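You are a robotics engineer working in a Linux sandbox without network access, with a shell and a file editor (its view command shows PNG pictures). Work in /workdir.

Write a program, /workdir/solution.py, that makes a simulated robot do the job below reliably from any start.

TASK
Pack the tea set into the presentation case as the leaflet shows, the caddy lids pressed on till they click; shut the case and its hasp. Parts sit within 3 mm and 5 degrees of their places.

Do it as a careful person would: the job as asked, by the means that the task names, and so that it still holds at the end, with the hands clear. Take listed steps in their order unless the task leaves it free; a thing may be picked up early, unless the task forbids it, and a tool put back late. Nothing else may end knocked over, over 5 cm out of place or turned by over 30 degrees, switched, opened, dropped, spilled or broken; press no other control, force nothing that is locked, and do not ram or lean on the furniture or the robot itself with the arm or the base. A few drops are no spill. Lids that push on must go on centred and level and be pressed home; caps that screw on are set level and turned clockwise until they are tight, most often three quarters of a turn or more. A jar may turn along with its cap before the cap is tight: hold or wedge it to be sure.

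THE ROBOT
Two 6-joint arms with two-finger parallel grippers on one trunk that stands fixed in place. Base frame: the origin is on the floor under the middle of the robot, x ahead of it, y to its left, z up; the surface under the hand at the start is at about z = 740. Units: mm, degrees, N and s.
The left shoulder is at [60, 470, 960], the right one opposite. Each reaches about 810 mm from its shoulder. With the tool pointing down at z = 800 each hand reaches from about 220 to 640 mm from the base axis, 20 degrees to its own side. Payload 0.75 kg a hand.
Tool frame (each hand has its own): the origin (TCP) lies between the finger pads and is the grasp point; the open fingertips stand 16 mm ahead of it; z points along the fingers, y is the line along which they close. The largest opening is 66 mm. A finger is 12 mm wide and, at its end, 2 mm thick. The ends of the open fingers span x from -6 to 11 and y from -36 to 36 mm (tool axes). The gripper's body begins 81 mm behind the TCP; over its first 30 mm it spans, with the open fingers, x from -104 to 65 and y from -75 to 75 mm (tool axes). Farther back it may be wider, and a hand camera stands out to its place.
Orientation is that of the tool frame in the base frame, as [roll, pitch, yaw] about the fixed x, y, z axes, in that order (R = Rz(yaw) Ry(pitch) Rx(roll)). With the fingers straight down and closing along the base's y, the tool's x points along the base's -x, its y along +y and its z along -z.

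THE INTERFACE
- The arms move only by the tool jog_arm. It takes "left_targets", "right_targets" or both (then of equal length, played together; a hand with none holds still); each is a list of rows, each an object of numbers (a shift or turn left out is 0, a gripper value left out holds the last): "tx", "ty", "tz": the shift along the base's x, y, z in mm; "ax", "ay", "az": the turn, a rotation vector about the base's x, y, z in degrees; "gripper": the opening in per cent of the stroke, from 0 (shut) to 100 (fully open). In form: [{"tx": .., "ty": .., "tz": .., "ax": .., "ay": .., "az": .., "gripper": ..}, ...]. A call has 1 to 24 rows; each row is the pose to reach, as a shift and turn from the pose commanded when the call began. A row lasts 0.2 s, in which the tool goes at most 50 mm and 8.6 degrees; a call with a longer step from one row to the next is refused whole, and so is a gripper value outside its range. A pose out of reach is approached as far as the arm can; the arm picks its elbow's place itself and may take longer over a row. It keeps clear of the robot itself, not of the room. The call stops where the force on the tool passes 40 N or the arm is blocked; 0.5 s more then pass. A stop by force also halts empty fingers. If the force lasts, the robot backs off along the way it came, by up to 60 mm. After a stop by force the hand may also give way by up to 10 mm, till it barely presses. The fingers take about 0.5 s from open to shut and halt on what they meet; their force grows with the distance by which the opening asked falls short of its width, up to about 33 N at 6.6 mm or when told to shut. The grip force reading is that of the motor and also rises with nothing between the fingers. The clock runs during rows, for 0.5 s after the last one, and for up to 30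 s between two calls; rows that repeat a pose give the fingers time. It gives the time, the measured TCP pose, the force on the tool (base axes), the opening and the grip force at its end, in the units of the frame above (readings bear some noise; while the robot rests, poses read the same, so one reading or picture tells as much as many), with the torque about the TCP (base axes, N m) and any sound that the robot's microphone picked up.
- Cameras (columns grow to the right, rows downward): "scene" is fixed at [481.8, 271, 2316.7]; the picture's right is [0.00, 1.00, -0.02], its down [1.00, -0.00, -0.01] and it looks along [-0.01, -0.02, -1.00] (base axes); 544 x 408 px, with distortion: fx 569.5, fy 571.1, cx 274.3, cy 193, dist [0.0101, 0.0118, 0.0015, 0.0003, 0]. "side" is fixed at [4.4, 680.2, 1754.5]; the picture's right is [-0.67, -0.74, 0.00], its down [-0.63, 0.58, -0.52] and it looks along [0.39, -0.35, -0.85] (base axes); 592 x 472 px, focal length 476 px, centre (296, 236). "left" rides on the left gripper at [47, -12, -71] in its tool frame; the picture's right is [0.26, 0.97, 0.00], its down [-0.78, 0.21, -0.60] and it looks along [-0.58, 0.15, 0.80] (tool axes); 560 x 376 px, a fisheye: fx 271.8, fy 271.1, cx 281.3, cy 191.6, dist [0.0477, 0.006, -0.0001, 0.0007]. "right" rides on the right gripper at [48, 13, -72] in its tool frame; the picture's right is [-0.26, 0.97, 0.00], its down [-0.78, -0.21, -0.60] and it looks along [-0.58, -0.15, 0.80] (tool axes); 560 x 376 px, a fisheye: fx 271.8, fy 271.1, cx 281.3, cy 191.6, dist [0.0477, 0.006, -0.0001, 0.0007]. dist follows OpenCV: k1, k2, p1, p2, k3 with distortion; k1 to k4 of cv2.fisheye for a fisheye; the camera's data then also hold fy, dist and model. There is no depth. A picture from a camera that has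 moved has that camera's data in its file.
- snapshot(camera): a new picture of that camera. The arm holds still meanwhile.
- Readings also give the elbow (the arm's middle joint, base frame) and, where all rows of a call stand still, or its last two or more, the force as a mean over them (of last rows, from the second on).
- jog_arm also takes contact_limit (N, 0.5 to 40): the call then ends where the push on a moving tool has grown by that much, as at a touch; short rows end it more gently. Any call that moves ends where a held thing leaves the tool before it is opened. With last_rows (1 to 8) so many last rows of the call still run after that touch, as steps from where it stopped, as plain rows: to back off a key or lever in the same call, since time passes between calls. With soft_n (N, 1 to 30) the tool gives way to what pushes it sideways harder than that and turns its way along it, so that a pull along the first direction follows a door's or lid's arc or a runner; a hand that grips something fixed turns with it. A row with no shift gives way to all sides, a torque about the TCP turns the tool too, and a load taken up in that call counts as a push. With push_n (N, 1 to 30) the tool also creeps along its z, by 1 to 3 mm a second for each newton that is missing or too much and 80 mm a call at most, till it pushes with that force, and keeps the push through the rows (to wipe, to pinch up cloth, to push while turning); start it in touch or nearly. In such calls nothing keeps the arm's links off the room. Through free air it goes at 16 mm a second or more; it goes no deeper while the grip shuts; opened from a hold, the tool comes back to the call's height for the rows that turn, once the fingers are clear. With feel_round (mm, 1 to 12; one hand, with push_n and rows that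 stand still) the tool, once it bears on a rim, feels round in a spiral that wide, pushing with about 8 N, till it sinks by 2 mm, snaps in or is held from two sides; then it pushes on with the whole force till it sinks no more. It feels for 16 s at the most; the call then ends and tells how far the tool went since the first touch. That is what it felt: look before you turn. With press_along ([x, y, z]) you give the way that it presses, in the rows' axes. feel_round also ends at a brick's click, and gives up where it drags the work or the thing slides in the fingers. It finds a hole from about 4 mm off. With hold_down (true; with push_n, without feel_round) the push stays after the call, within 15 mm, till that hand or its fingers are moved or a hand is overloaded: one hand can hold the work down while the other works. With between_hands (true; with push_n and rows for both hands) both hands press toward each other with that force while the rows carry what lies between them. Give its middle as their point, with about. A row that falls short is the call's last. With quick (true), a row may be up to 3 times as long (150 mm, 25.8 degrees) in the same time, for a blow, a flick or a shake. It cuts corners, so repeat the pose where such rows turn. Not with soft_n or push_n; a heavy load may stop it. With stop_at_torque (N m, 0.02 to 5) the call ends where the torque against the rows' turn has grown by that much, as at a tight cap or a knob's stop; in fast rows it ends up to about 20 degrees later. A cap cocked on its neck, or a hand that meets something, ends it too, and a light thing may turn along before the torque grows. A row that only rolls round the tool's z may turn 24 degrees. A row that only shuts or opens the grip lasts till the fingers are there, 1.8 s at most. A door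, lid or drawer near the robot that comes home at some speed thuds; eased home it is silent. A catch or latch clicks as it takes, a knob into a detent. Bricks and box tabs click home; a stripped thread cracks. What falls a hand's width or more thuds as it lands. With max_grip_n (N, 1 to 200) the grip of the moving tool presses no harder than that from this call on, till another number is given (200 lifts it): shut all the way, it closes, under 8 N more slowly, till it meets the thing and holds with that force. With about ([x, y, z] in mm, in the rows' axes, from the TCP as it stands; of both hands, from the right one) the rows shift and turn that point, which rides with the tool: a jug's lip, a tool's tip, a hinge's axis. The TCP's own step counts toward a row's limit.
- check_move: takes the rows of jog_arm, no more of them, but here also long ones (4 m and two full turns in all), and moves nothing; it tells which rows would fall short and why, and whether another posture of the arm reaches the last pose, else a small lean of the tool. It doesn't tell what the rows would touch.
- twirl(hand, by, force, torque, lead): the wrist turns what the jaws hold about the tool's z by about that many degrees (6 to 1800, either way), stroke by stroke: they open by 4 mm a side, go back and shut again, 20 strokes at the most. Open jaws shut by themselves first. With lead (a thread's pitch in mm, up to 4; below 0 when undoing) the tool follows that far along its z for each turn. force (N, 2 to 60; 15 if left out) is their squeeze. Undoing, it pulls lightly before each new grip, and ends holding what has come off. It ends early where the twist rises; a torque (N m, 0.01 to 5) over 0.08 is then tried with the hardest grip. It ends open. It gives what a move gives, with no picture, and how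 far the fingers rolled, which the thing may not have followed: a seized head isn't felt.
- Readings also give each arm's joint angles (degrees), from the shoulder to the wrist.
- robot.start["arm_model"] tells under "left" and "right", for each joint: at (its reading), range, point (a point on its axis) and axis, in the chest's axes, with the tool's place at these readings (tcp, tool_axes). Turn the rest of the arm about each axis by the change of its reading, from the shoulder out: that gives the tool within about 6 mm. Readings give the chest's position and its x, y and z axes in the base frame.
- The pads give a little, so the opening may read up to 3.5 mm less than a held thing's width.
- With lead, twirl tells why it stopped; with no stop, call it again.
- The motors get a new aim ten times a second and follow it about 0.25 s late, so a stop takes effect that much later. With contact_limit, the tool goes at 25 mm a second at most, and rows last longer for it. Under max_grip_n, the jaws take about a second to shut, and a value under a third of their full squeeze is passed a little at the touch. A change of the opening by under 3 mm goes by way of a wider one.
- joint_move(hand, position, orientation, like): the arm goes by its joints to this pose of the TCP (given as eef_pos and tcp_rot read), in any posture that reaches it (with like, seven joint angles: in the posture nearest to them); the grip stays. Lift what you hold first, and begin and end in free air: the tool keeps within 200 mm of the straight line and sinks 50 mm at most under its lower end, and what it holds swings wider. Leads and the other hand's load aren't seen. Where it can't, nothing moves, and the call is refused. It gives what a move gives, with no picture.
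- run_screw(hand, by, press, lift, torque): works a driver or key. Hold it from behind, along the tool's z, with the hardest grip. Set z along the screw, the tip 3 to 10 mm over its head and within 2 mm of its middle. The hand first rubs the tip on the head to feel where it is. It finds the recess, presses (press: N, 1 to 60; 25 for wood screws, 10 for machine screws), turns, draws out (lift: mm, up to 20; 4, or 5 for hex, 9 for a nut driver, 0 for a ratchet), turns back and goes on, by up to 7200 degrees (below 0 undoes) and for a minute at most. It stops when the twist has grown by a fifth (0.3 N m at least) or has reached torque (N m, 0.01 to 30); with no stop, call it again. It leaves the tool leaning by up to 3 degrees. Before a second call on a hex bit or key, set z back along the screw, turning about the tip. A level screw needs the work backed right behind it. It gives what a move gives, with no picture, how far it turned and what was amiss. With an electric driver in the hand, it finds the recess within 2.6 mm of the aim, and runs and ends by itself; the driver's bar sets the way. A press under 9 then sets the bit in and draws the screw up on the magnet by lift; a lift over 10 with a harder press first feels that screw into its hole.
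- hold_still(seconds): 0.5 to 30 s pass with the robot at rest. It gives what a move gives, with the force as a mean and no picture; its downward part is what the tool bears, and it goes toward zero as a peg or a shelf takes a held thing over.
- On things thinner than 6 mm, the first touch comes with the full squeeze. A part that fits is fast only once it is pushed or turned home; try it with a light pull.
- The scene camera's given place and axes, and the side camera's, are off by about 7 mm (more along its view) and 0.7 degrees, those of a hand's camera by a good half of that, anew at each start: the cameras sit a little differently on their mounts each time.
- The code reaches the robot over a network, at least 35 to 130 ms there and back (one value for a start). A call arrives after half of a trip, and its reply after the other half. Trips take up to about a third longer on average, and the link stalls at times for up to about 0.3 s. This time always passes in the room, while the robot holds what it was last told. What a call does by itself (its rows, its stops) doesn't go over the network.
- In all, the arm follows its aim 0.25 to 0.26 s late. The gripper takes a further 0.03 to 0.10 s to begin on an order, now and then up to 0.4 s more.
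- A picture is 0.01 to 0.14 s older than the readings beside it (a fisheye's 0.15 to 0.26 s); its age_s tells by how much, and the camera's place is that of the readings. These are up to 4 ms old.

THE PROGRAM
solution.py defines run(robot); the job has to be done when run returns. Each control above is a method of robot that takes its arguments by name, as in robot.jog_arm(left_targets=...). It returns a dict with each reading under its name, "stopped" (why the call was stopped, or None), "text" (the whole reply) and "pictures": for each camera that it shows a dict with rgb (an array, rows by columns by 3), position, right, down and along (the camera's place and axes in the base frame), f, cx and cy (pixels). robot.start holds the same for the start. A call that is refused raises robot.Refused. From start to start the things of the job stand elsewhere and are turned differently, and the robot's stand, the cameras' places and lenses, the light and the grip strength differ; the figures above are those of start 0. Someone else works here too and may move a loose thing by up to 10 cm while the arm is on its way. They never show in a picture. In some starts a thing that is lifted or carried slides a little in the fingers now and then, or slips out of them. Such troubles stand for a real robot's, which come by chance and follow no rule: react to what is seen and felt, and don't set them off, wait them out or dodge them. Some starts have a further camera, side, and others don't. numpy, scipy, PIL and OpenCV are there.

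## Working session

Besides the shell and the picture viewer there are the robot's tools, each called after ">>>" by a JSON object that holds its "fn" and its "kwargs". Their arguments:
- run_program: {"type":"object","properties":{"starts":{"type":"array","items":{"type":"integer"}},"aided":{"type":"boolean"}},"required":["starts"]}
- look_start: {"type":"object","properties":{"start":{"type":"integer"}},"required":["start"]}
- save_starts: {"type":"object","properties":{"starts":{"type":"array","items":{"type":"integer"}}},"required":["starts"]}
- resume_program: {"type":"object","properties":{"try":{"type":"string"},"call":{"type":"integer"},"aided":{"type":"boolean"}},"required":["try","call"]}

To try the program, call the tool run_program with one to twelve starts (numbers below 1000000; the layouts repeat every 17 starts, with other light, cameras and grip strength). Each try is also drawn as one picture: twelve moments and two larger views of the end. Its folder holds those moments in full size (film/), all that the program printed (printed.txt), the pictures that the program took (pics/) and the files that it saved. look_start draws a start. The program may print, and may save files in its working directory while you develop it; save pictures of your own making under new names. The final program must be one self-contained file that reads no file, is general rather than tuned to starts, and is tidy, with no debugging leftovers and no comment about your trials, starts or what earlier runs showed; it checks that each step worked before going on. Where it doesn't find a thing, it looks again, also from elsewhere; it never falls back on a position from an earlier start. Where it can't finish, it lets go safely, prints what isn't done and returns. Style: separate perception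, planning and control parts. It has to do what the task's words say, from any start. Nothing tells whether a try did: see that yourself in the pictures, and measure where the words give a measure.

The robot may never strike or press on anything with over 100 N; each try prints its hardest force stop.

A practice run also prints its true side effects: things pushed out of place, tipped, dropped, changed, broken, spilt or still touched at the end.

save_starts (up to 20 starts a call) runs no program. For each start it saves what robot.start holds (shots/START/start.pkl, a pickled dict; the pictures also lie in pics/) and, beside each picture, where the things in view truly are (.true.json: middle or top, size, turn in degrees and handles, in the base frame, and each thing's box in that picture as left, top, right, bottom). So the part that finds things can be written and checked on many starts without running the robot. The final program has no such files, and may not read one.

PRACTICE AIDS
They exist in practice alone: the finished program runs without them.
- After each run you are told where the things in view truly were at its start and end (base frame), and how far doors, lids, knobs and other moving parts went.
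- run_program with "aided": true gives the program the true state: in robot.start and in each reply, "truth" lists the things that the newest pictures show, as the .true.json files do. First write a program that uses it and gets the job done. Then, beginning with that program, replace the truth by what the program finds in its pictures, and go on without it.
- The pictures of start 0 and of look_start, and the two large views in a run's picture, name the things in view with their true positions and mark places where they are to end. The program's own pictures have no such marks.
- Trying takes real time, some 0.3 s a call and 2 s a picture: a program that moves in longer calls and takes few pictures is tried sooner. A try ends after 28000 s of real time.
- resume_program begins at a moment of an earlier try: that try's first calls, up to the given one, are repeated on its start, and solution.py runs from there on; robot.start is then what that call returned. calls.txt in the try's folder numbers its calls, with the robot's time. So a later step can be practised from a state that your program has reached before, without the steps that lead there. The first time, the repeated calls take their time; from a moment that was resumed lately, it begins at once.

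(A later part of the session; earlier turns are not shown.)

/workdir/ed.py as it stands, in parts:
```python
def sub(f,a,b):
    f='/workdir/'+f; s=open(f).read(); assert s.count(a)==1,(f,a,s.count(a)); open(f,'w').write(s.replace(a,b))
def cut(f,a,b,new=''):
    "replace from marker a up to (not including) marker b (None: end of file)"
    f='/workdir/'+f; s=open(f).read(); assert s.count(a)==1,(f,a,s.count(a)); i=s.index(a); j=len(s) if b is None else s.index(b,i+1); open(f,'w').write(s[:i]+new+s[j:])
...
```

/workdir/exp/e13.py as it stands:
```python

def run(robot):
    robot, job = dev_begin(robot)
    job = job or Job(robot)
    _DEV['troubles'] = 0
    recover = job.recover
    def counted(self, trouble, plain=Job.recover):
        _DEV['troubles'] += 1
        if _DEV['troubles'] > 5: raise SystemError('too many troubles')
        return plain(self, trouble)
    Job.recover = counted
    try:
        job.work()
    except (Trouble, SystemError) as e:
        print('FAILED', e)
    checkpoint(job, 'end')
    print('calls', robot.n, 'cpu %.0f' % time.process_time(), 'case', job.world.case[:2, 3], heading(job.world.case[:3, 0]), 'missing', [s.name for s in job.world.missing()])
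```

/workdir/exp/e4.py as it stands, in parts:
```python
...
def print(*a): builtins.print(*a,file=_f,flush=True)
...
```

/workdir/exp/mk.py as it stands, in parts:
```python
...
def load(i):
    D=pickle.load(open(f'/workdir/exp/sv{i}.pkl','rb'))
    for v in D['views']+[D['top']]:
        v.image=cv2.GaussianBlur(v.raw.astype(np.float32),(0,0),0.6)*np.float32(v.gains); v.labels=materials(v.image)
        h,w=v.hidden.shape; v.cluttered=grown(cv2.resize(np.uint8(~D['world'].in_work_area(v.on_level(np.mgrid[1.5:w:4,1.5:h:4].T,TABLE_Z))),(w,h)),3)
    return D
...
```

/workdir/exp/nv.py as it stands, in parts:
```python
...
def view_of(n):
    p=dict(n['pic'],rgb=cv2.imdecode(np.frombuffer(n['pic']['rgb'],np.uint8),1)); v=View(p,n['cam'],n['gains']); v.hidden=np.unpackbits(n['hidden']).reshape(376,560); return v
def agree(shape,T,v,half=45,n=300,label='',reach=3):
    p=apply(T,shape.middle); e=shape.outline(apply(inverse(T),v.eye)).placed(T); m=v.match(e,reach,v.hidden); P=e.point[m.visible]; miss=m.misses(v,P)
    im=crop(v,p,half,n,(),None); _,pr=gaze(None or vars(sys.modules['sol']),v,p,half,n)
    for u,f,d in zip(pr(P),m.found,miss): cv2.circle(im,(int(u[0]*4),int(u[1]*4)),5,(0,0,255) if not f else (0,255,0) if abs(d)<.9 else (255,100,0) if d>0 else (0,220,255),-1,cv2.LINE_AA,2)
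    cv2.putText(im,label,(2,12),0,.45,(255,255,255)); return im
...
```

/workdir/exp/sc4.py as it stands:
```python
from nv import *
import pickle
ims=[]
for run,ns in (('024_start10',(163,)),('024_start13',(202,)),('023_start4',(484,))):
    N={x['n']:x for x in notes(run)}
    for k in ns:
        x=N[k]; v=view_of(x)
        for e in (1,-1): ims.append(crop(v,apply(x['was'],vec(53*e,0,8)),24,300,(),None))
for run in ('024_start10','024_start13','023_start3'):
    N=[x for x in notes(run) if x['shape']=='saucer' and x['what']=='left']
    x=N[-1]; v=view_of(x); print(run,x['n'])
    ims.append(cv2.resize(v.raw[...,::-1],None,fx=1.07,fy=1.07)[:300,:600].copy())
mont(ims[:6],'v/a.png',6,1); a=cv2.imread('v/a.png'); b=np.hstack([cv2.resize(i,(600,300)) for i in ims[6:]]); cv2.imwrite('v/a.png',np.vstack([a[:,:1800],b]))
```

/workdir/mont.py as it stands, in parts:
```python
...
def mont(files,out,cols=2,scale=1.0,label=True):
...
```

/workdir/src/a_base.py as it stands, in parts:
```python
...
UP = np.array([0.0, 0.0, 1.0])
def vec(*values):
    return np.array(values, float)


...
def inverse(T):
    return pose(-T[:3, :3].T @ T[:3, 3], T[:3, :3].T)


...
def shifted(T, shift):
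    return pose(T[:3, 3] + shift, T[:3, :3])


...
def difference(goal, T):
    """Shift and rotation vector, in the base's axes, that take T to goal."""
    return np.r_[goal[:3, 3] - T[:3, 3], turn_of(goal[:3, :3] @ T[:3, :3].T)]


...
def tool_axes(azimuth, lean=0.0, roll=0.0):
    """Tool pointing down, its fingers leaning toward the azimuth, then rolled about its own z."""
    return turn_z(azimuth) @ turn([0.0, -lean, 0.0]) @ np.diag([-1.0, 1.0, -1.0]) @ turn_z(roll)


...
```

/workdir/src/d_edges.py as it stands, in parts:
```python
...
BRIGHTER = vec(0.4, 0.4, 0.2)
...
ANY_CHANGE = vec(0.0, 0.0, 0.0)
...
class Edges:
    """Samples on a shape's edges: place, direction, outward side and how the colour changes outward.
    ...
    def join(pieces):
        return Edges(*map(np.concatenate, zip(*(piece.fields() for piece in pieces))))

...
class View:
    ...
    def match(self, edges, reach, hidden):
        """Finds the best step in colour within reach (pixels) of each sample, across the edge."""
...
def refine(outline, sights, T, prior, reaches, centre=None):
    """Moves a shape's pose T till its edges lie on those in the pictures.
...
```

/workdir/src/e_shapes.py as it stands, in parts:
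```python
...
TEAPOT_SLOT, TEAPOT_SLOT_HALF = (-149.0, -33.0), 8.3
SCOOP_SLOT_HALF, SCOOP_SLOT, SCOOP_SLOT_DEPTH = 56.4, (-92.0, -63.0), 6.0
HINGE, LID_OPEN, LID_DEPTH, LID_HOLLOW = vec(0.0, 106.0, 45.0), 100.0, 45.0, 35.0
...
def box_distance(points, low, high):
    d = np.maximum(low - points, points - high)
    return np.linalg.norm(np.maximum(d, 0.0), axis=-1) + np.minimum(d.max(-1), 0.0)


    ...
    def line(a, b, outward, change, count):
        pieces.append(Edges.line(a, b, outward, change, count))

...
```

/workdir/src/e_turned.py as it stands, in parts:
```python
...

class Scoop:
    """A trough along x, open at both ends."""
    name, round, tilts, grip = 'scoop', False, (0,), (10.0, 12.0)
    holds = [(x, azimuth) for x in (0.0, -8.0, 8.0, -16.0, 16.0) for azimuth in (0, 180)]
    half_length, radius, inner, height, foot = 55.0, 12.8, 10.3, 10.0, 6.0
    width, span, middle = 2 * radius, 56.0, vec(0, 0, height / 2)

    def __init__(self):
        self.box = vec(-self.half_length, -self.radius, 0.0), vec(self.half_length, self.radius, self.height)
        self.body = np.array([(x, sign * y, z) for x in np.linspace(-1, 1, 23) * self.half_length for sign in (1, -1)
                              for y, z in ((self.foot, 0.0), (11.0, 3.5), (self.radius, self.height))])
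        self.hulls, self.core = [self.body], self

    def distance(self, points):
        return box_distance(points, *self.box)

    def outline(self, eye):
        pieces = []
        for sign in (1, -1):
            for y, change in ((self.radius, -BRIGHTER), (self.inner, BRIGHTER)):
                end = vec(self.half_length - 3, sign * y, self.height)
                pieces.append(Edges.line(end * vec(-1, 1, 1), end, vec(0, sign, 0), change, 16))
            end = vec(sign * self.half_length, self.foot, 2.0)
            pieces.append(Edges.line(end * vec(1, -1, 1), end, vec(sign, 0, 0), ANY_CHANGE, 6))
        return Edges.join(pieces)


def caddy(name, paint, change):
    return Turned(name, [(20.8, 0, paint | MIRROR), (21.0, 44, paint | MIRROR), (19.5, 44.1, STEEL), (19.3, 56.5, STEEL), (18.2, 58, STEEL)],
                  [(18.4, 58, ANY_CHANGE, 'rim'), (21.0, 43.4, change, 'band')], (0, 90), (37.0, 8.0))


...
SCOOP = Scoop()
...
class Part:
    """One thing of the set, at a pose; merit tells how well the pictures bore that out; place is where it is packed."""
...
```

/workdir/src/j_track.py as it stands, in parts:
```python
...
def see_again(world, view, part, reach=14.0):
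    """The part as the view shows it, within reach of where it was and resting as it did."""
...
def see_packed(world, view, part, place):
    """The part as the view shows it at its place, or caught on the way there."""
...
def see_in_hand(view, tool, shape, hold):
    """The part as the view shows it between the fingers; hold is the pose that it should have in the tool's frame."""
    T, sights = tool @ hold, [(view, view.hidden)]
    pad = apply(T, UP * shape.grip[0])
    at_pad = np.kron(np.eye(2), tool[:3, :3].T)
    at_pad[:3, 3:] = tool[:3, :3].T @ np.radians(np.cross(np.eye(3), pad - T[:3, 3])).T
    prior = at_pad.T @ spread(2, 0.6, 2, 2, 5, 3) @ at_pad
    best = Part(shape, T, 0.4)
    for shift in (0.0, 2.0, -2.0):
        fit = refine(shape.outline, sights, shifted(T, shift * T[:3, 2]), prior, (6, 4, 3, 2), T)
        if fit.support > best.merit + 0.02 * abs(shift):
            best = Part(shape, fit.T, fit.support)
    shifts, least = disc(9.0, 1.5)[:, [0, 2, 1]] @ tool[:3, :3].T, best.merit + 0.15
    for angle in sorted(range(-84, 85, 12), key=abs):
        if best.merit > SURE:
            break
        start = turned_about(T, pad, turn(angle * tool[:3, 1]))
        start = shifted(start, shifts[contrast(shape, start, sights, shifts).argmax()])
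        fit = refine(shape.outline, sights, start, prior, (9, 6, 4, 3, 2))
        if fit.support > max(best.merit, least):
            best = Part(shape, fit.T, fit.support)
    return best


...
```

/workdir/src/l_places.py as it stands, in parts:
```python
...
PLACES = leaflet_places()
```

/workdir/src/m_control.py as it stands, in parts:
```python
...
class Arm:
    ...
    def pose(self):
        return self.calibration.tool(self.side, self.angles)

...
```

View /workdir/v/a.png

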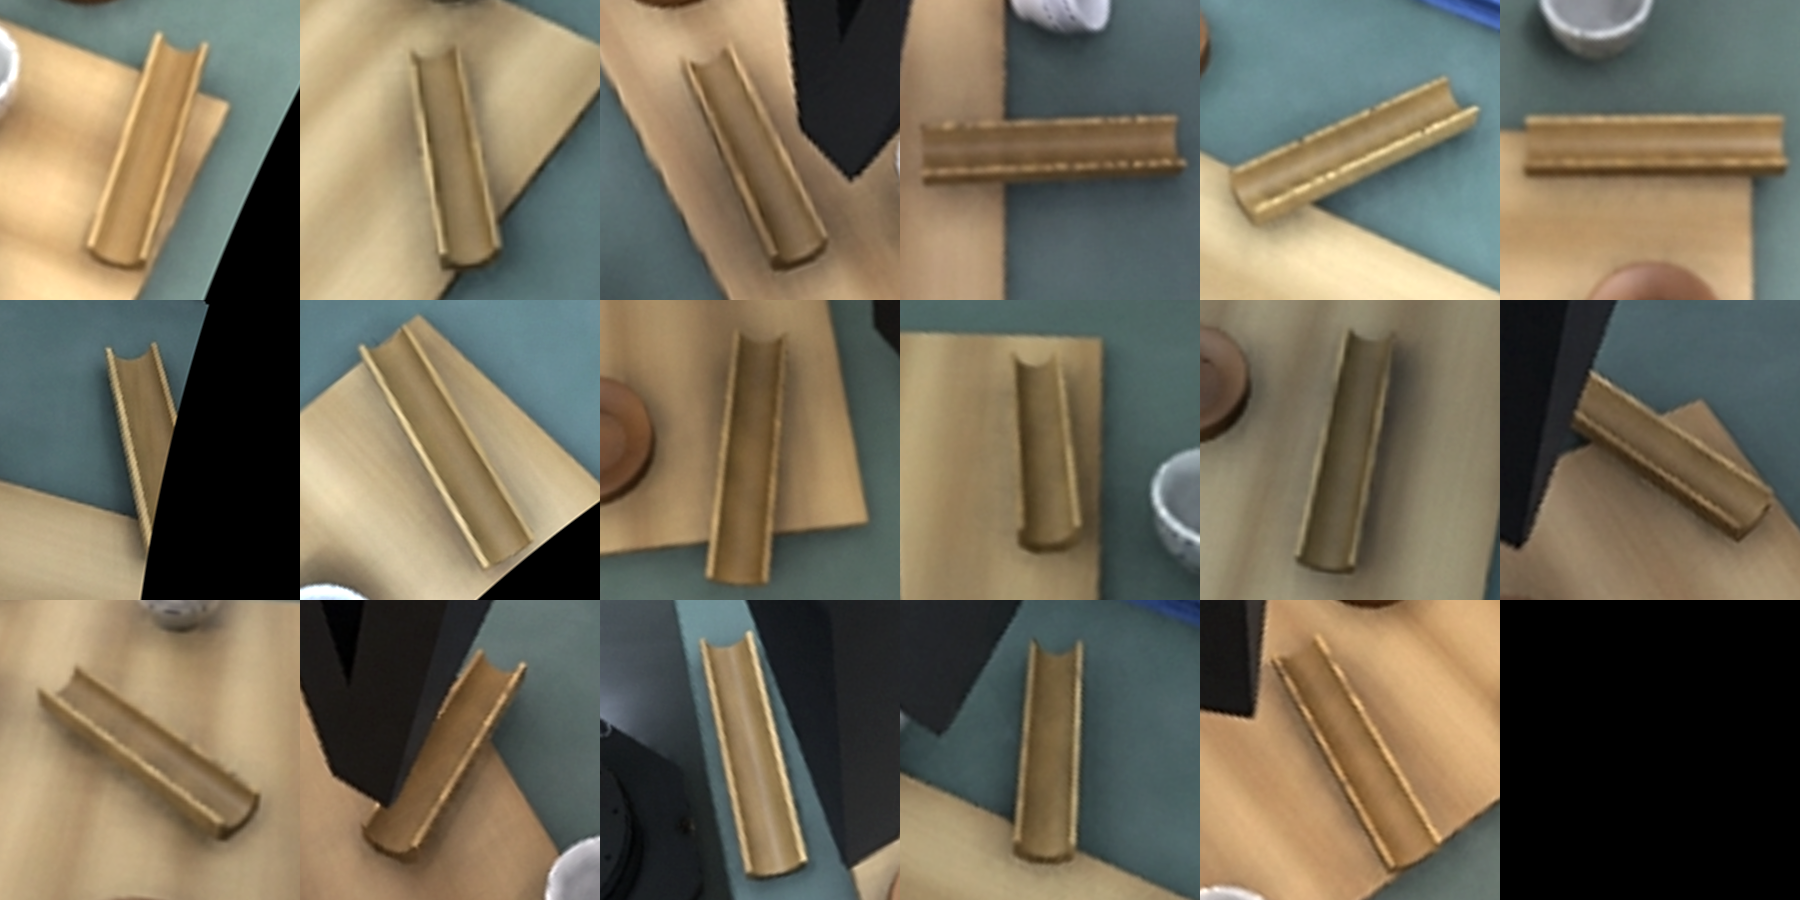

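```bash
cd /workdir && sed -i "s/for run in ('024_start10','024_start13','023_start3'):/for run in ('024_start10','024_start13','024_start20'):/" exp/sc4.py && ./py exp/sc4.py && echo ok
```

```text
024_start10 146
024_start13 184Traceback (most recent call last):
  File "/workdir/exp/sc4.py", line 11, in <module>
    x=N[-1]; v=view_of(x); print(run,x['n'])
      ~^^^^
IndexError: list index out of range
```

```bash
cd /workdir && sed -i "s/for run in ('024_start10','024_start13','024_start20'):/for run in ('024_start10','024_start13','024_start4'):/" exp/sc4.py && ./py exp/sc4.py && echo ok
```

```text
024_start10 146
024_start13 184
024_start4 246
ok
```

View /workdir/v/a.png

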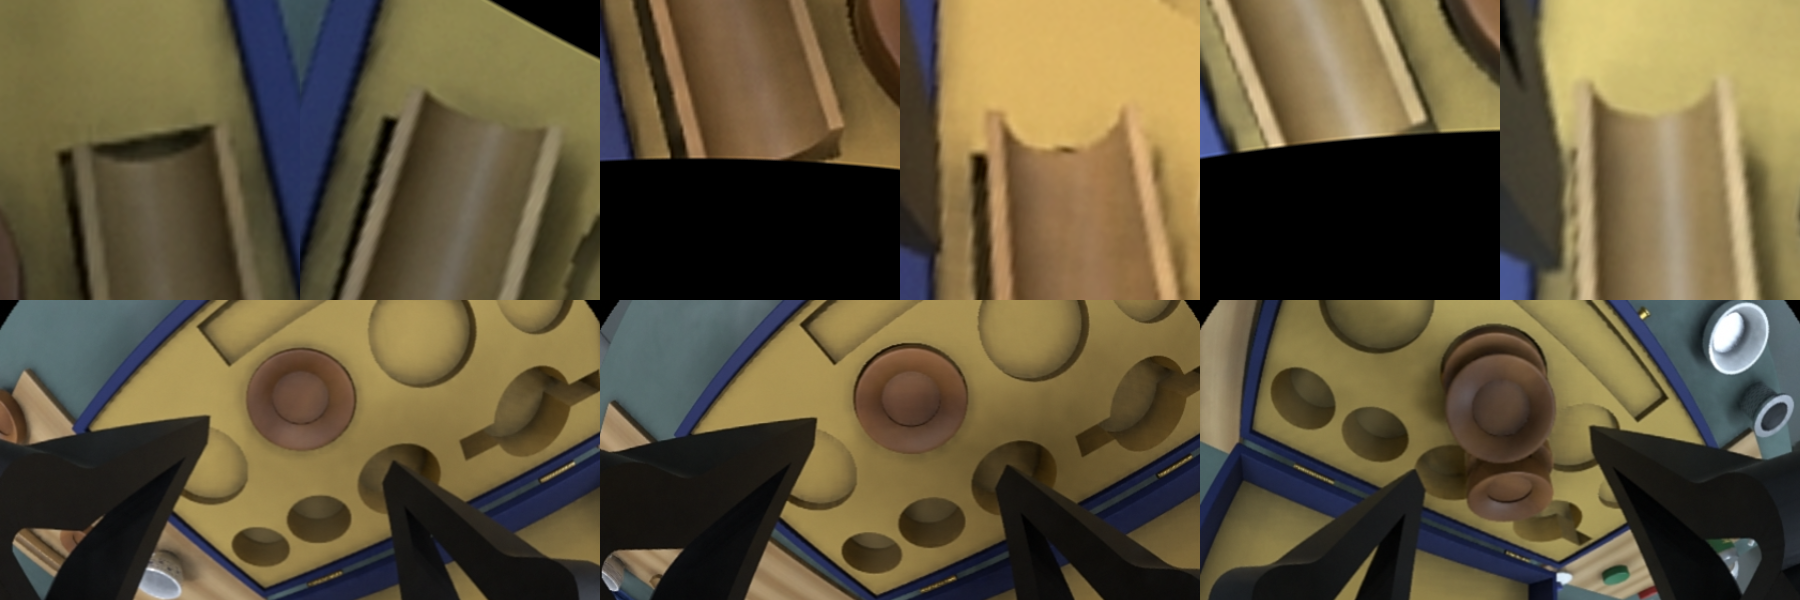

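```bash
cd /workdir && cat > exp/js.py <<'E'
import re,glob,sys,collections,numpy as np
D=collections.defaultdict(list); H=collections.defaultdict(list)
for f in sorted(glob.glob('runs/*/log.txt')):
    if f.split('/')[1]<sys.argv[1]: continue
    name=None
    for l in open(f):
        m=re.match(r'\s+(left|held|hover) #(\d+) (.*?) merit (\S+) d \[(.*?)\]',l)
        if m:
            name=m[3]; merit=float(m[4])
            if m[1]!='left': H[(name,m[1])].append([merit]+[float(x) for x in m[5].split()])
        m=re.match(r'\s+judged \[(.*?)\] tilt (\S+)',l)
        if m: D[name].append([float(x) for x in m[1].split()]+[float(m[2]),merit])
np.set_printoptions(precision=1,suppress=True,linewidth=220)
for k,v in D.items():
    v=np.array(v); print(k,len(v),'lat',np.sort(np.hypot(v[:,0],v[:,1]))[-6:],'z',np.percentile(v[:,2],[0,25,50,75,90,100]),'tilt',np.sort(v[:,3])[-5:],'merit %.2f %.2f'%(v[:,4].min(),np.median(v[:,4])))
for k,v in sorted(H.items()):
    v=np.array(v); print(k,len(v),'merit %.2f %.2f'%(np.percentile(v[:,0],10),np.median(v[:,0])),'mean',v[:,1:4].mean(0),'sd',v[:,1:].std(0))
E
./py exp/js.py 021
```

```text
teapot 4 lat [0.6 0.6 0.9 2.2] z [-0.6 -0.2 -0.1  0.1  0.1  0.2] tilt [0.2 0.6 0.6 0.8] merit 0.77 0.80
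pitcher 4 lat [0.4 0.4 1.  1.1] z [0.9 1.1 1.2 1.4 1.4 1.5] tilt [0.1 0.1 0.3 0.3] merit 0.86 0.86
infuser 6 lat [1.7 3.3 3.5 3.6 3.7 4.6] z [0.2 0.3 0.4 1.1 2.3 3.3] tilt [0.5 0.5 0.6 1.8 3. ] merit 0.62 0.79
saucer 27 lat [2.4 2.5 2.6 2.8 6.2 6.5] z [-1.5 -0.6 -0.3  3.   8.  13. ] tilt [2.4 2.5 3.4 3.6 6.1] merit 0.54 0.77
cup 3 lat [0.9 1.9 2.5] z [-0.2 -0.1  0.   0.1  0.2  0.2] tilt [0.7 0.8 0.8] merit 0.81 0.82
sieve 2 lat [0.9 2. ] z [-1.1 -1.  -0.9 -0.8 -0.7 -0.7] tilt [0.2 4.8] merit 0.64 0.68
teapot lid 1 lat [1.7] z [2.2 2.2 2.2 2.2 2.2 2.2] tilt [1.1] merit 0.73 0.73
red caddy 6 lat [0.2 0.8 1.1 1.6 1.7 2.4] z [-1.8 -1.8 -1.5 -1.2 -1.  -0.8] tilt [0.8 1.1 1.2 1.3 1.5] merit 0.65 0.70
green caddy 2 lat [0.2 0.9] z [-1.1 -0.9 -0.6 -0.3 -0.2 -0.1] tilt [1.8 3.5] merit 0.62 0.62
scoop 3 lat [1.  1.7 2.7] z [-1.8 -1.8 -1.8 -1.8 -1.7 -1.7] tilt [2.7 2.8 3.2] merit 0.85 0.85
red lid 2 lat [0.7 1.5] z [0.5 0.6 0.7 0.8 0.9 0.9] tilt [0.6 0.9] merit 0.67 0.69
('cup', 'held') 9 merit 0.66 0.72 mean [ 0.1 -0.1  0.3] sd [0.4 0.2 0.6 0.4 0.6 0.1]
('cup', 'hover') 11 merit 0.35 0.76 mean [ 1.3 -3.  -0.2] sd [4.4 4.9 0.9 0.9 1.3 1.4]
('green caddy', 'held') 13 merit 0.78 0.81 mean [ 0.1 -0.2  0.1] sd [0.2 0.6 0.2 0.6 0.3 0. ]
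('green caddy', 'hover') 6 merit 0.72 0.72 mean [-0.4 -0.4 -0.2] sd [0.4 0.4 0.1 0.  0.  0.4]
('infuser', 'held') 16 merit 0.69 0.78 mean [-0.3  0.3  0.4] sd [0.8 0.5 0.9 0.9 1.  0.1]
('infuser', 'hover') 9 merit 0.58 0.75 mean [-1.   0.9 -0.4] sd [3.5 3.6 0.7 0.4 0.3 2. ]
('pitcher', 'held') 9 merit 0.85 0.86 mean [ 0.  -0.2  0.3] sd [0.4 0.6 0.3 0.  0.1 0. ]
('pitcher', 'hover') 5 merit 0.80 0.88 mean [-0.5  0.4  0.4] sd [0.6 1.1 0.2 0.  0.  4.4]
('red caddy', 'held') 54 merit 0.62 0.74 mean [ 0.1  0.1 -0. ] sd [0.5 0.5 0.5 0.6 0.6 0.1]
('red caddy', 'hover') 12 merit 0.72 0.74 mean [-0.4  0.  -0.2] sd [0.5 0.6 0.1 0.  0.  1.3]
('red lid', 'held') 61 merit 0.74 0.80 mean [-0.2 -0.1  0.2] sd [0.7 0.6 0.5 3.2 3.5 0.2]
('red lid', 'hover') 9 merit 0.78 0.81 mean [-0.2  0.1  0.2] sd [0.5 1.4 0.4 0.  0.  0.5]
('saucer', 'held') 65 merit 0.81 0.86 mean [-0.1 -0.1  0.2] sd [0.3 0.4 0.5 0.9 0.8 0.1]
('saucer', 'hover') 37 merit 0.75 0.79 mean [ 0.1 -0.5 -0.1] sd [2.  2.1 0.6 0.7 0.9 2.2]
('scoop', 'held') 25 merit 0.66 0.73 mean [ 0.2 -0.4  0.3] sd [0.5 0.7 1.4 0.9 0.8 0.3]
('scoop', 'hover') 7 merit 0.80 0.85 mean [ 2.3  0.2 -0.4] sd [4.7 1.5 0.7 2.1 1.4 0.7]
('sieve', 'held') 6 merit 0.58 0.69 mean [ 0.2 -0.2  0.1] sd [0.3 0.5 0.4 0.8 0.7 0. ]
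('sieve', 'hover') 4 merit 0.77 0.84 mean [ 0.1 -0.6 -0. ] sd [0.3 0.7 0.2 1.3 1.5 2.3]
('teapot', 'held') 8 merit 0.79 0.80 mean [ 0.2 -0.2 -0.2] sd [0.3 0.7 0.9 0.4 0.2 0.7]
('teapot', 'hover') 6 merit 0.53 0.76 mean [-1.6  0.8  0.1] sd [2.9 1.6 0.3 0.  0.3 0.7]
('teapot lid', 'held') 2 merit 0.67 0.68 mean [ 0.3  0.2 -0.2] sd [0.3 0.3 0.3 0.3 0.4 0. ]
('teapot lid', 'hover') 1 merit 0.78 0.78 mean [ 0.  -0.3 -0.2] sd [0. 0. 0. 0. 0. 0.]
```

```bash
cd /workdir && grep -B7 "judged" runs/02[1-4]*/log.txt | grep -A1 "left #[0-9]* infuser" | cut -c1-170 | grep -v '^--'; ./lg 024_start10 | grep -A1 "left #.* saucer" | grep -v '^--'| cut -c1-150; ./lg 024_start13 | grep -A2 "left #.* saucer" | grep -v '^--'| cut -c1-150; ls runs/023_start20 | head -30; tail -c 2500 runs/023_start20/printed.txt
```

```text
runs/021_start14/log.txt-   left #127 infuser merit 0.80 d [ 2.1 -1.4  0.3  0.3 -0.5  0. ] tilt 0.6 {'c': '109/113', 'l': '13/23'} 
runs/021_start14/log.txt:   judged [ 2.6 -2.4  0.3] tilt 0.6 turned 0.0
runs/021_start14/log.txt-   left #152 infuser merit 0.79 d [ 1.7 -1.5  0.4  0.  -0.5  0. ] tilt 0.5 {'c': '97/103', 'l': '11/20'} 
runs/021_start14/log.txt:   judged [ 2.3 -2.4  0.4] tilt 0.5 turned 0.0
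runs/021_start14/log.txt-   left #170 infuser merit 0.77 d [ 2.3 -2.7  0.4  0.2 -0.4  0. ] tilt 0.4 {'c': '96/101', 'l': '11/19'} 
runs/021_start14/log.txt:   judged [ 2.9 -3.6  0.4] tilt 0.4 turned 0.0
runs/021_start9/log.txt-   left #103 infuser merit 0.83 d [ 1.5 -3.1  1.4 -0.5  0.1 -0. ] tilt 0.5 {'c': '82/94', 'l': '8/10', 'r': '17/18'} 
runs/021_start9/log.txt:   judged [ 1.5 -3.4  1.4] tilt 0.5 turned 0.0
runs/021_start9/log.txt-   left #125 infuser merit 0.62 d [-0.3 -2.4  3.3  2.4  1.8  0. ] tilt 3.0 {'c': '71/106', 'l': '3/16'} 
runs/021_start9/log.txt:   judged [ 0.2 -3.6  3.3] tilt 3.0 turned 0.0
runs/023_start20/log.txt-   left #136 infuser merit 0.79 d [ 1.2 -1.2  0.2 -1.6  0.8  0. ] tilt 1.8 {'c': '122/128', 'l': '8/12'} 
runs/023_start20/log.txt:   judged [ 1.3 -1.1  0.2] tilt 1.8 turned 0.0
   left #65 saucer merit 0.74 d [ 1.   0.9 -0.2 -1.   1.1  0. ] tilt 1.5 {'c': '198/205', 'r': '23/25'} 
   judged [ 1.1  1.  -0.2] tilt 1.5 turned 0.0
   left #81 saucer merit 0.78 d [ 0.9 -1.  -0.4  0.6  0.9 -0. ] tilt 1.1 {'c': '192/198', 'r': '23/24'} 
   judged [ 1.1 -1.1 -0.4] tilt 1.1 turned 0.0
   left #96 saucer merit 0.80 d [-2.4  1.2  3.   0.3  2.5  0.1] tilt 2.5 {'c': '196/203', 'r': '22/24'} 
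   judged [-2.1  1.1  3. ] tilt 2.5 turned 0.0
   left #112 saucer merit 0.73 d [-0.3 -0.1 -0.3  1.6 -0.2 -0. ] tilt 1.6 {'c': '196/203', 'r': '22/23'} 
   judged [-0.3 -0.3 -0.3] tilt 1.6 turned 0.0
   left #127 saucer merit 0.77 d [ 1.4 -0.9 -0.5  0.4  1.1  0. ] tilt 1.2 {'c': '192/199', 'r': '22/24'} 
   judged [ 1.6 -1.  -0.5] tilt 1.2 turned 0.0
   left #146 saucer merit 0.77 d [-2.5  1.5  3.   1.5  3.  -0. ] tilt 3.4 {'c': '201/209', 'r': '22/24'} 
   judged [-2.2  1.3  3. ] tilt 3.4 turned 0.0
   left #103 saucer merit 0.78 d [ 0.3 -1.9 -0.9  0.9 -1.  -0. ] tilt 1.3 {'c': '183/194', 'r': '37/39'} 
   judged [ 0.1 -2.  -0.9] tilt 1.3 turned 0.0
TRIAL saucer [ 1.5 -2. ] True h 2.3 stop 1.3 True [[427.0, 50.0, 779.0], 0]
   left #121 saucer merit 0.76 d [ 0.8 -1.7 -0.3  2.1  0.9 -0. ] tilt 2.3 {'c': '186/196', 'r': '41/45'} 
   judged [ 0.9 -2.  -0.3] tilt 2.3 turned 0.0
TRIAL saucer [ 0.9 -2.3] True h 2.4 stop 0.9 True [[429.0, 48.0, 779.0], 0]
   left #136 saucer merit 0.76 d [ 1.6 -0.7 -0.5  1.3  0.8  0. ] tilt 1.6 {'c': '185/196', 'r': '39/43'} 
   judged [ 1.7 -0.8 -0.5] tilt 1.6 turned 0.0
TRIAL saucer [2.2 1.2] True h 1.7 stop 1.3 True [[430.0, 49.0, 779.0], 0]
   left #151 saucer merit 0.77 d [ 0.1 -0.5 -0.4  1.5  1.3 -0. ] tilt 2.0 {'c': '186/196', 'r': '37/40'} 
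   judged [ 0.2 -0.7 -0.4] tilt 2.0 turned 0.0
TRIAL saucer [ 0. -0.] True h 1.6 stop 0.9 True [[429.0, 49.0, 779.0], 0]
   left #169 saucer merit 0.78 d [ 1.  -1.1 -0.5  1.1  0.8 -0. ] tilt 1.4 {'c': '188/198', 'r': '38/43'} 
   judged [ 1.1 -1.2 -0.5] tilt 1.4 turned 0.0
TRIAL saucer [1.5 0. ] True h 2.1 stop 0.8 True [[430.0, 48.0, 779.0], 0]
   left #184 saucer merit 0.77 d [ 0.6 -0.3 -0.4  1.1  0.8 -0. ] tilt 1.3 {'c': '185/196', 'r': '38/42'} 
   judged [ 0.7 -0.4 -0.4] tilt 1.3 turned 0.0
TRIAL saucer [ 1.3 -0.8] True h 1.7 stop 1.3 True [[431.0, 48.0, 779.0], 0]
calls.pkl
calls.txt
ck0.pkl
ck111.pkl
ck136.pkl
ck155.pkl
ck173.pkl
ck193.pkl
ck39.pkl
ck53.pkl
ck66.pkl
ck88.pkl
film
film.png
log.txt
pics
printed.txt
solution.py
calls 193 cpu 67 case [473.2  26. ] -90.27599761935934 missing []
```

```bash
cd /workdir && cat > /tmp/p1.py <<'E'
from ed import *
cut('src/e_turned.py','class Scoop:','def caddy(name','''class Scoop:
    """A trough along x, open at both ends."""
    name, round, tilts, grip = 'scoop', False, (0,), (14.0, 12.0)
    holds = [(x, azimuth) for x in (0.0, -8.0, 8.0, -16.0, 16.0) for azimuth in (0, 180)]
    half_length, radius, inner, height = 55.0, 12.1, 9.7, 15.8
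    width, span, middle = 2 * radius, 56.0, vec(0, 0, height / 2)

    def __init__(self):
        self.box = vec(-self.half_length, -self.radius, 0.0), vec(self.half_length, self.radius, self.height)
        self.body = np.array([(x, sign * y, z) for x in np.linspace(-1, 1, 23) * self.half_length for sign in (1, -1)
                              for y, z in ((6.0, 0.0), (11.0, 6.0), (self.radius, self.height))])
        self.hulls, self.core = [self.body], self

    def distance(self, points):
        return box_distance(points, *self.box)

    def outline(self, eye):
        pieces, angles = [], np.radians(np.linspace(-65.0, 65.0, 9))
        for sign in (1, -1):
            for y, change in ((self.radius, -BRIGHTER), (self.inner, BRIGHTER)):
                end = vec(self.half_length - 2, sign * y, self.height)
                pieces.append(Edges.line(end * vec(-1, 1, 1), end, vec(0, sign, 0), change, 16))
            end = vec(sign * self.half_length, 0.0, self.height)
            across = np.c_[0 * angles, np.sin(angles), -np.cos(angles)]
            pieces.append(Edges(end + self.inner * across, np.cross(across, end * vec(1, 0, 0) / 55.0), end * vec(1, 0, 0), ANY_CHANGE))
            for y in (self.inner, -self.radius):
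                pieces.append(Edges.line(end + vec(0, y, 0), end + vec(0, y + self.radius - self.inner, 0), end * vec(1, 0, 0), ANY_CHANGE, 2))
        return Edges.join(pieces)


''')
sub('src/e_turned.py',"np.cross(across, end * vec(1, 0, 0) / 55.0), end * vec(1, 0, 0), ANY_CHANGE))","np.cross(across, out), out, ANY_CHANGE))")
sub('src/e_turned.py',"end + vec(0, y + self.radius - self.inner, 0), end * vec(1, 0, 0), ANY_CHANGE, 2))","end + vec(0, y + self.radius - self.inner, 0), out, ANY_CHANGE, 2))")
sub('src/e_turned.py',"            end = vec(sign * self.half_length, 0.0, self.height)\n","            end, out = vec(sign * self.half_length, 0.0, self.height), vec(sign, 0, 0)\n")
sub('src/e_shapes.py',"56.4, (-92.0, -63.0), 6.0","56.4, (-92.0, -63.0), 7.5")
E
cat ed.py; ./py /tmp/p1.py; ./build exp/rec.py exp/wrap.py exp/e13.py; cat sol.py | head -20
cat > exp/sc5.py <<'E'
from nv import *
import pickle
np.set_printoptions(precision=1,suppress=True,linewidth=200)
N=pickle.load(open('v/scoops.pkl','rb')); ims=[]
class W:
    def hidden_at(s,v,*a): return v.hidden
    def beneath(s,p): return []
for n in N:
    v=view_of(n); was=n['was']
    if n['what']=='held':
        tool=pose(was[:3,3],was[:3,:3]@tool_axes(0,0)); seen=see_in_hand(v,tool,SCOOP,inverse(tool)@was)
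    elif was[2,3]>770: was=shifted(was,-1.5*UP); seen=see_packed(W(),v,Part(SCOOP,was),PLACES[-1])
    else: seen=see_again(W(),v,Part(SCOOP,was))
    d=difference(seen.T,was); R=was[:3,:3]
    print(n['run'],n['n'],n['what'],'%.2f -> %.2f'%(n['merit'],seen.merit),d[:3]@R,d[3:]@R)
    if n['n'] in (163,202,484,157,196,463): ims.append(agree(SCOOP,seen.T,v,64,600))
mont(ims,'v/a.png',3,1)
E
./py exp/sc5.py
```

```text
def sub(f,a,b):
    f='/workdir/'+f; s=open(f).read(); assert s.count(a)==1,(f,a,s.count(a)); open(f,'w').write(s.replace(a,b))
def cut(f,a,b,new=''):
    "replace from marker a up to (not including) marker b (None: end of file)"
    f='/workdir/'+f; s=open(f).read(); assert s.count(a)==1,(f,a,s.count(a)); i=s.index(a); j=len(s) if b is None else s.index(b,i+1); open(f,'w').write(s[:i]+new+s[j:])
def add(f,t): open('/workdir/'+f,'a').write(t)
3288 solution.py
import glob as _glob
for _n in sorted(_glob.glob('/workdir/src/*.py')):
    exec(compile(open(_n).read(), _n, 'exec'), globals())
023_start4 309 hover 0.83 -> 0.87 [-0.4  1.2  0.3] [2.1 2.2 0.7]
023_start4 316 held 0.69 -> 0.73 [ 1.8 -0.5 -0.8] [-0.2 -2.8  0.3]
023_start4 318 held 0.76 -> 0.80 [ 0.7 -0.5 -2.1] [-0.  -1.8 -0.5]
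023_start4 323 held 0.75 -> 0.82 [ 0.5 -0.2 -1.7] [-0.3 -0.9 -0.2]
023_start4 329 held 0.72 -> 0.81 [ 0.3 -0.7 -1.9] [ 0.2  0.  -0.1]
023_start4 337 held 0.73 -> 0.81 [ 0.2 -0.8 -1.7] [0.2 0.3 0. ]
023_start4 351 held 0.69 -> 0.78 [-2.6 -0.1 -5.3] [ 1.8  1.1 -0.3]
023_start4 357 left 0.76 -> 0.88 [-3.9 -1.4  0.5] [-0.  0. -0.]
023_start4 359 hover 0.86 -> 0.67 [ 7.7 -0.5  0.1] [ 0.   0.  -0.3]
023_start4 361 hover 0.85 -> 0.81 [ 1.4 -0.6  0.4] [0. 0. 0.]
023_start4 367 held 0.73 -> 0.77 [0.9 0.1 1. ] [-0.2  0.9 -0.1]
023_start4 369 held 0.73 -> 0.75 [-0.1 -0.8 -1.3] [-0.4  1.5  0.3]
023_start4 374 held 0.78 -> 0.80 [-0.7 -0.9 -0.8] [-0.5  2.8  0.2]
023_start4 382 held 0.70 -> 0.71 [ 1.  -0.6 -1.6] [-0.   2.3 -0.1]
023_start4 390 held 0.75 -> 0.75 [-0.  -0.5 -1.3] [ 0.5  1.8 -0. ]
023_start4 404 held 0.74 -> 0.75 [-0.4 -0.6 -1. ] [ 0.1  2.4 -0.1]
023_start4 409 left 0.81 -> 0.90 [-5.3 -1.4  0.3] [-0.  0. -0.]
023_start4 411 hover 0.86 -> 0.86 [-0.2 -0.6  0.5] [-0.  0. -0.]
023_start4 417 held 0.64 -> 0.69 [1.  0.  1.4] [-0.1  0.7 -0.3]
023_start4 419 held 0.80 -> 0.78 [-0.2 -1.  -0.5] [-0.7  1.3  0.2]
023_start4 428 held 0.83 -> 0.81 [-0.7 -0.8 -0.9] [-0.4  1.7  0.3]
023_start4 437 held 0.70 -> 0.74 [-1.5 -0.8 -0.9] [-0.6  1.8  0.3]
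023_start4 443 held 0.76 -> 0.74 [-0.2 -0.9 -0.7] [-0.7  2.1  0.4]
023_start4 456 held 0.80 -> 0.81 [-1.7 -1.1 -3.2] [-1.2  1.3  0.2]
023_start4 461 left 0.83 -> 0.89 [-2.3 -1.7  0.3] [-0.  0. -0.]
023_start4 463 hover 0.86 -> 0.84 [ 0.7 -0.5  0.4] [-0.  0. -0.]
023_start4 469 held 0.76 -> 0.80 [0.8 0.  0.1] [ 0.1  0.8 -0.3]
023_start4 471 held 0.81 -> 0.81 [-0.3 -0.8 -0.9] [-0.   1.3  0.2]
023_start4 476 held 0.82 -> 0.79 [-1.2 -0.7 -1.1] [-0.   1.9  0.2]
023_start4 484 left 0.85 -> 0.85 [-2.4  0.4  3. ] [-1.   4.5  0. ]
024_start10 149 hover 0.75 -> 0.84 [0.1 3.5 0.3] [ 0.  -0.   0.2]
024_start10 155 held 0.71 -> 0.70 [-1.  -0.2  0.5] [ 0.4  0.2 -0.3]
024_start10 157 held 0.72 -> 0.70 [-2.2  0.4 -1. ] [-0.   0.9 -0.1]
024_start10 163 left 0.85 -> 0.84 [-3.   4.   5.1] [ 6.1  2.7 -2.5]
024_start13 187 hover 0.84 -> 0.85 [ 0.3 -1.1  0.1] [-0.   0.  -1.9]
024_start13 194 held 0.57 -> 0.67 [-0.4  0.1  1.3] [0.1 0.5 0. ]
024_start13 196 held 0.59 -> 0.55 [ 0.8 -0.5 -2.6] [-0.8 -1.6 -0.4]
024_start13 202 left 0.86 -> 0.89 [-0.3  2.2 -0. ] [-0.3  0.7  0.2]
```

View /workdir/v/a.png

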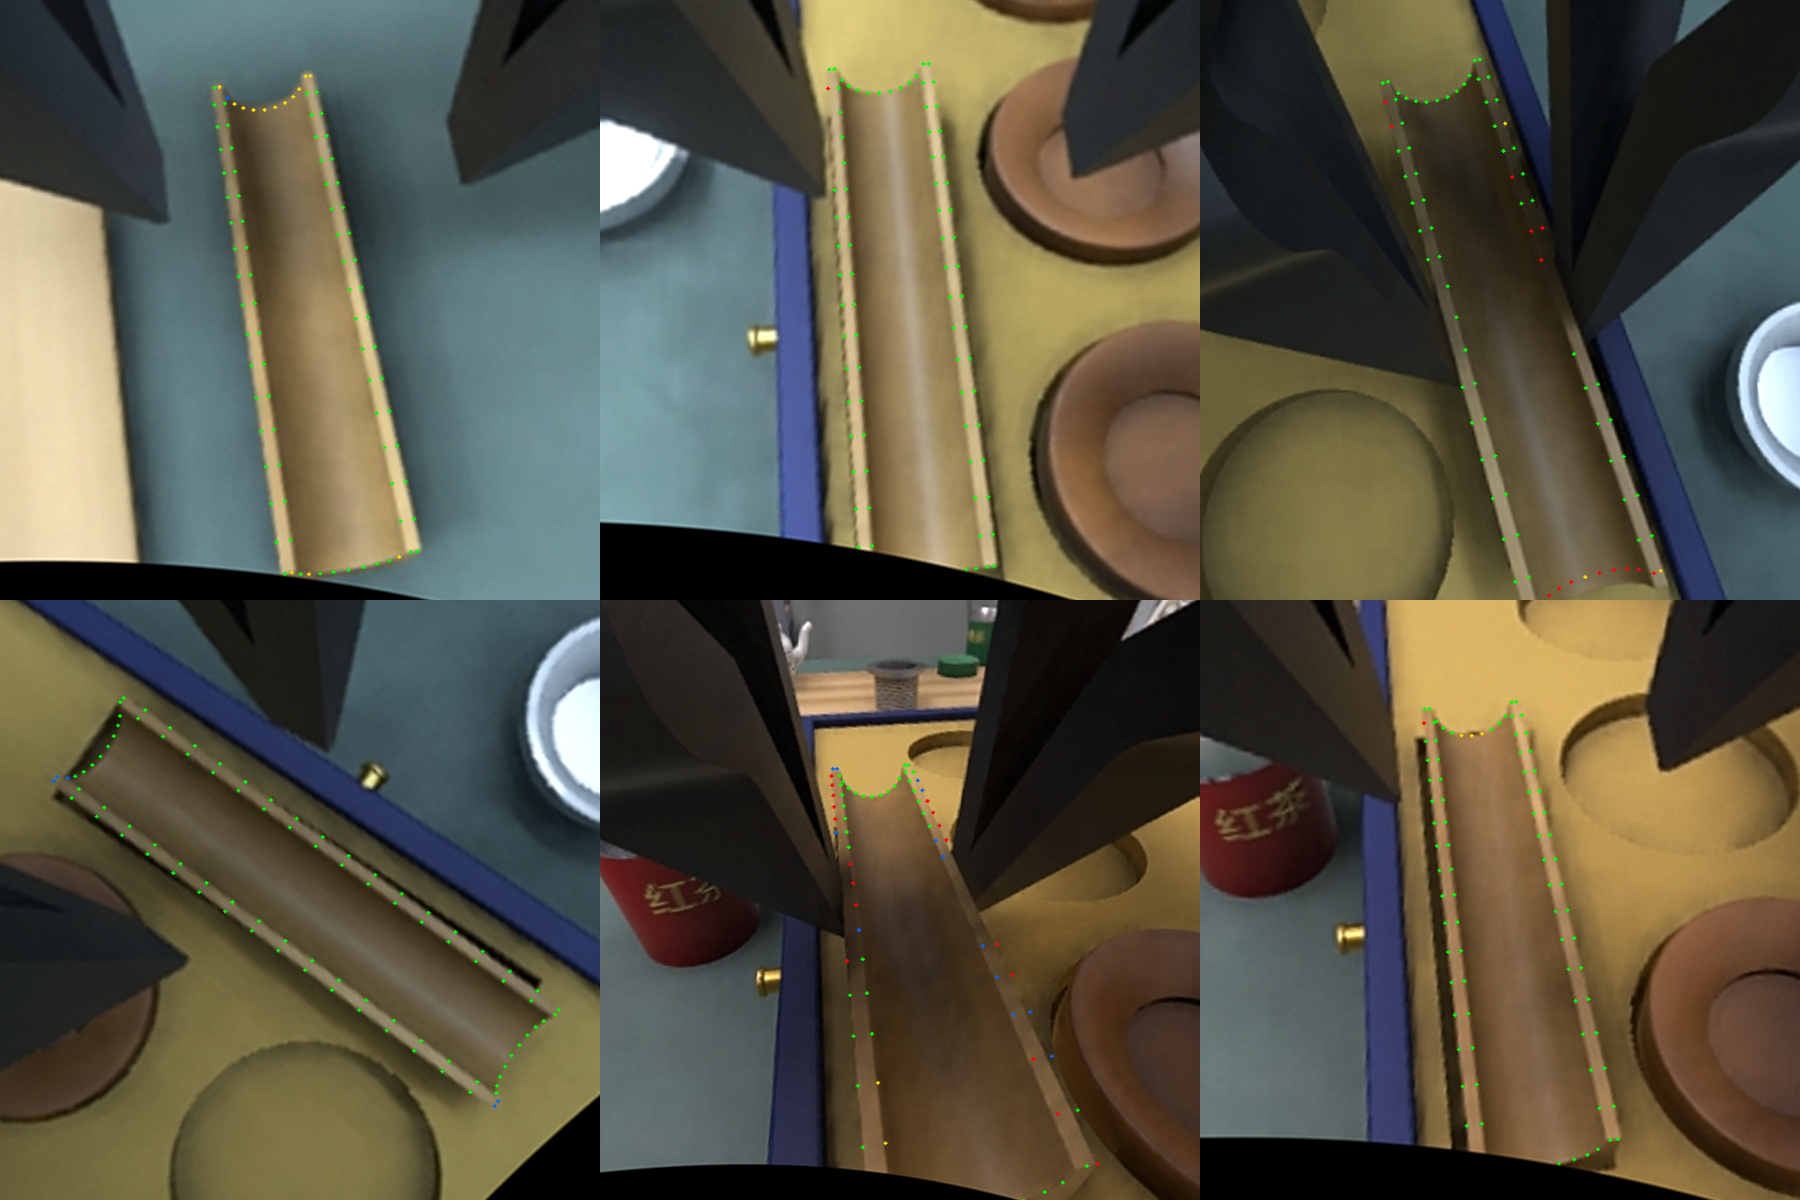

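```bash
cd /workdir && cat > /tmp/p2.py <<'E'
from ed import *
sub('src/j_track.py','''    for shift in (0.0, 2.0, -2.0):
        fit = refine(shape.outline, sights, shifted(T, shift * T[:3, 2]), prior, (6, 4, 3, 2), T)
        if fit.support > best.merit + 0.02 * abs(shift):
''','''    for shift, reaches in ((0.0, ()), (2.0, ()), (-2.0, ()), (0.0, (14, 10))):
        fit = refine(shape.outline, sights, shifted(T, shift * T[:3, 2]), prior, reaches + (6, 4, 3, 2), T)
        if fit.support > best.merit + 0.02 * (abs(shift) + len(reaches)):
''')
E
./py /tmp/p2.py; ./py exp/sc5.py | grep held
```

```text
023_start4 316 held 0.69 -> 0.73 [ 1.8 -0.5 -0.8] [-0.2 -2.8  0.3]
023_start4 318 held 0.76 -> 0.80 [ 0.7 -0.5 -2.1] [-0.  -1.8 -0.5]
023_start4 323 held 0.75 -> 0.82 [ 0.5 -0.2 -1.7] [-0.3 -0.9 -0.2]
023_start4 329 held 0.72 -> 0.81 [ 0.3 -0.7 -1.9] [ 0.2  0.  -0.1]
023_start4 337 held 0.73 -> 0.81 [ 0.2 -0.8 -1.7] [0.2 0.3 0. ]
023_start4 351 held 0.69 -> 0.80 [-0.9 -0.7 -4.5] [-0.1  1.4 -0.2]
023_start4 367 held 0.73 -> 0.77 [0.9 0.1 1. ] [-0.2  0.9 -0.1]
023_start4 369 held 0.73 -> 0.75 [-0.1 -0.8 -1.3] [-0.4  1.5  0.3]
023_start4 374 held 0.78 -> 0.80 [-0.7 -0.9 -0.8] [-0.5  2.8  0.2]
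023_start4 382 held 0.70 -> 0.71 [ 1.  -0.6 -1.6] [-0.   2.3 -0.1]
023_start4 390 held 0.75 -> 0.75 [-0.  -0.5 -1.3] [ 0.5  1.8 -0. ]
023_start4 404 held 0.74 -> 0.75 [-0.4 -0.6 -1. ] [ 0.1  2.4 -0.1]
023_start4 417 held 0.64 -> 0.69 [1.  0.  1.4] [-0.1  0.7 -0.3]
023_start4 419 held 0.80 -> 0.78 [-0.2 -1.  -0.5] [-0.7  1.3  0.2]
023_start4 428 held 0.83 -> 0.81 [-0.7 -0.8 -0.9] [-0.4  1.7  0.3]
023_start4 437 held 0.70 -> 0.74 [-1.5 -0.8 -0.9] [-0.6  1.8  0.3]
023_start4 443 held 0.76 -> 0.74 [-0.2 -0.9 -0.7] [-0.7  2.1  0.4]
023_start4 456 held 0.80 -> 0.81 [-1.7 -1.1 -3.2] [-1.2  1.3  0.2]
023_start4 469 held 0.76 -> 0.80 [0.8 0.  0.1] [ 0.1  0.8 -0.3]
023_start4 471 held 0.81 -> 0.81 [-0.3 -0.8 -0.9] [-0.   1.3  0.2]
023_start4 476 held 0.82 -> 0.79 [-1.2 -0.7 -1.1] [-0.   1.9  0.2]
024_start10 155 held 0.71 -> 0.81 [-2.6  0.   1.4] [ 1.1 -0.9 -0.2]
024_start10 157 held 0.72 -> 0.70 [-2.2  0.4 -1. ] [-0.   0.9 -0.1]
024_start13 194 held 0.57 -> 0.71 [0.8 0.1 1.5] [-0.1  0.9  0.1]
024_start13 196 held 0.59 -> 0.68 [ 0.3 -0.5 -3.5] [-0.7 -0.9 -0.4]
```

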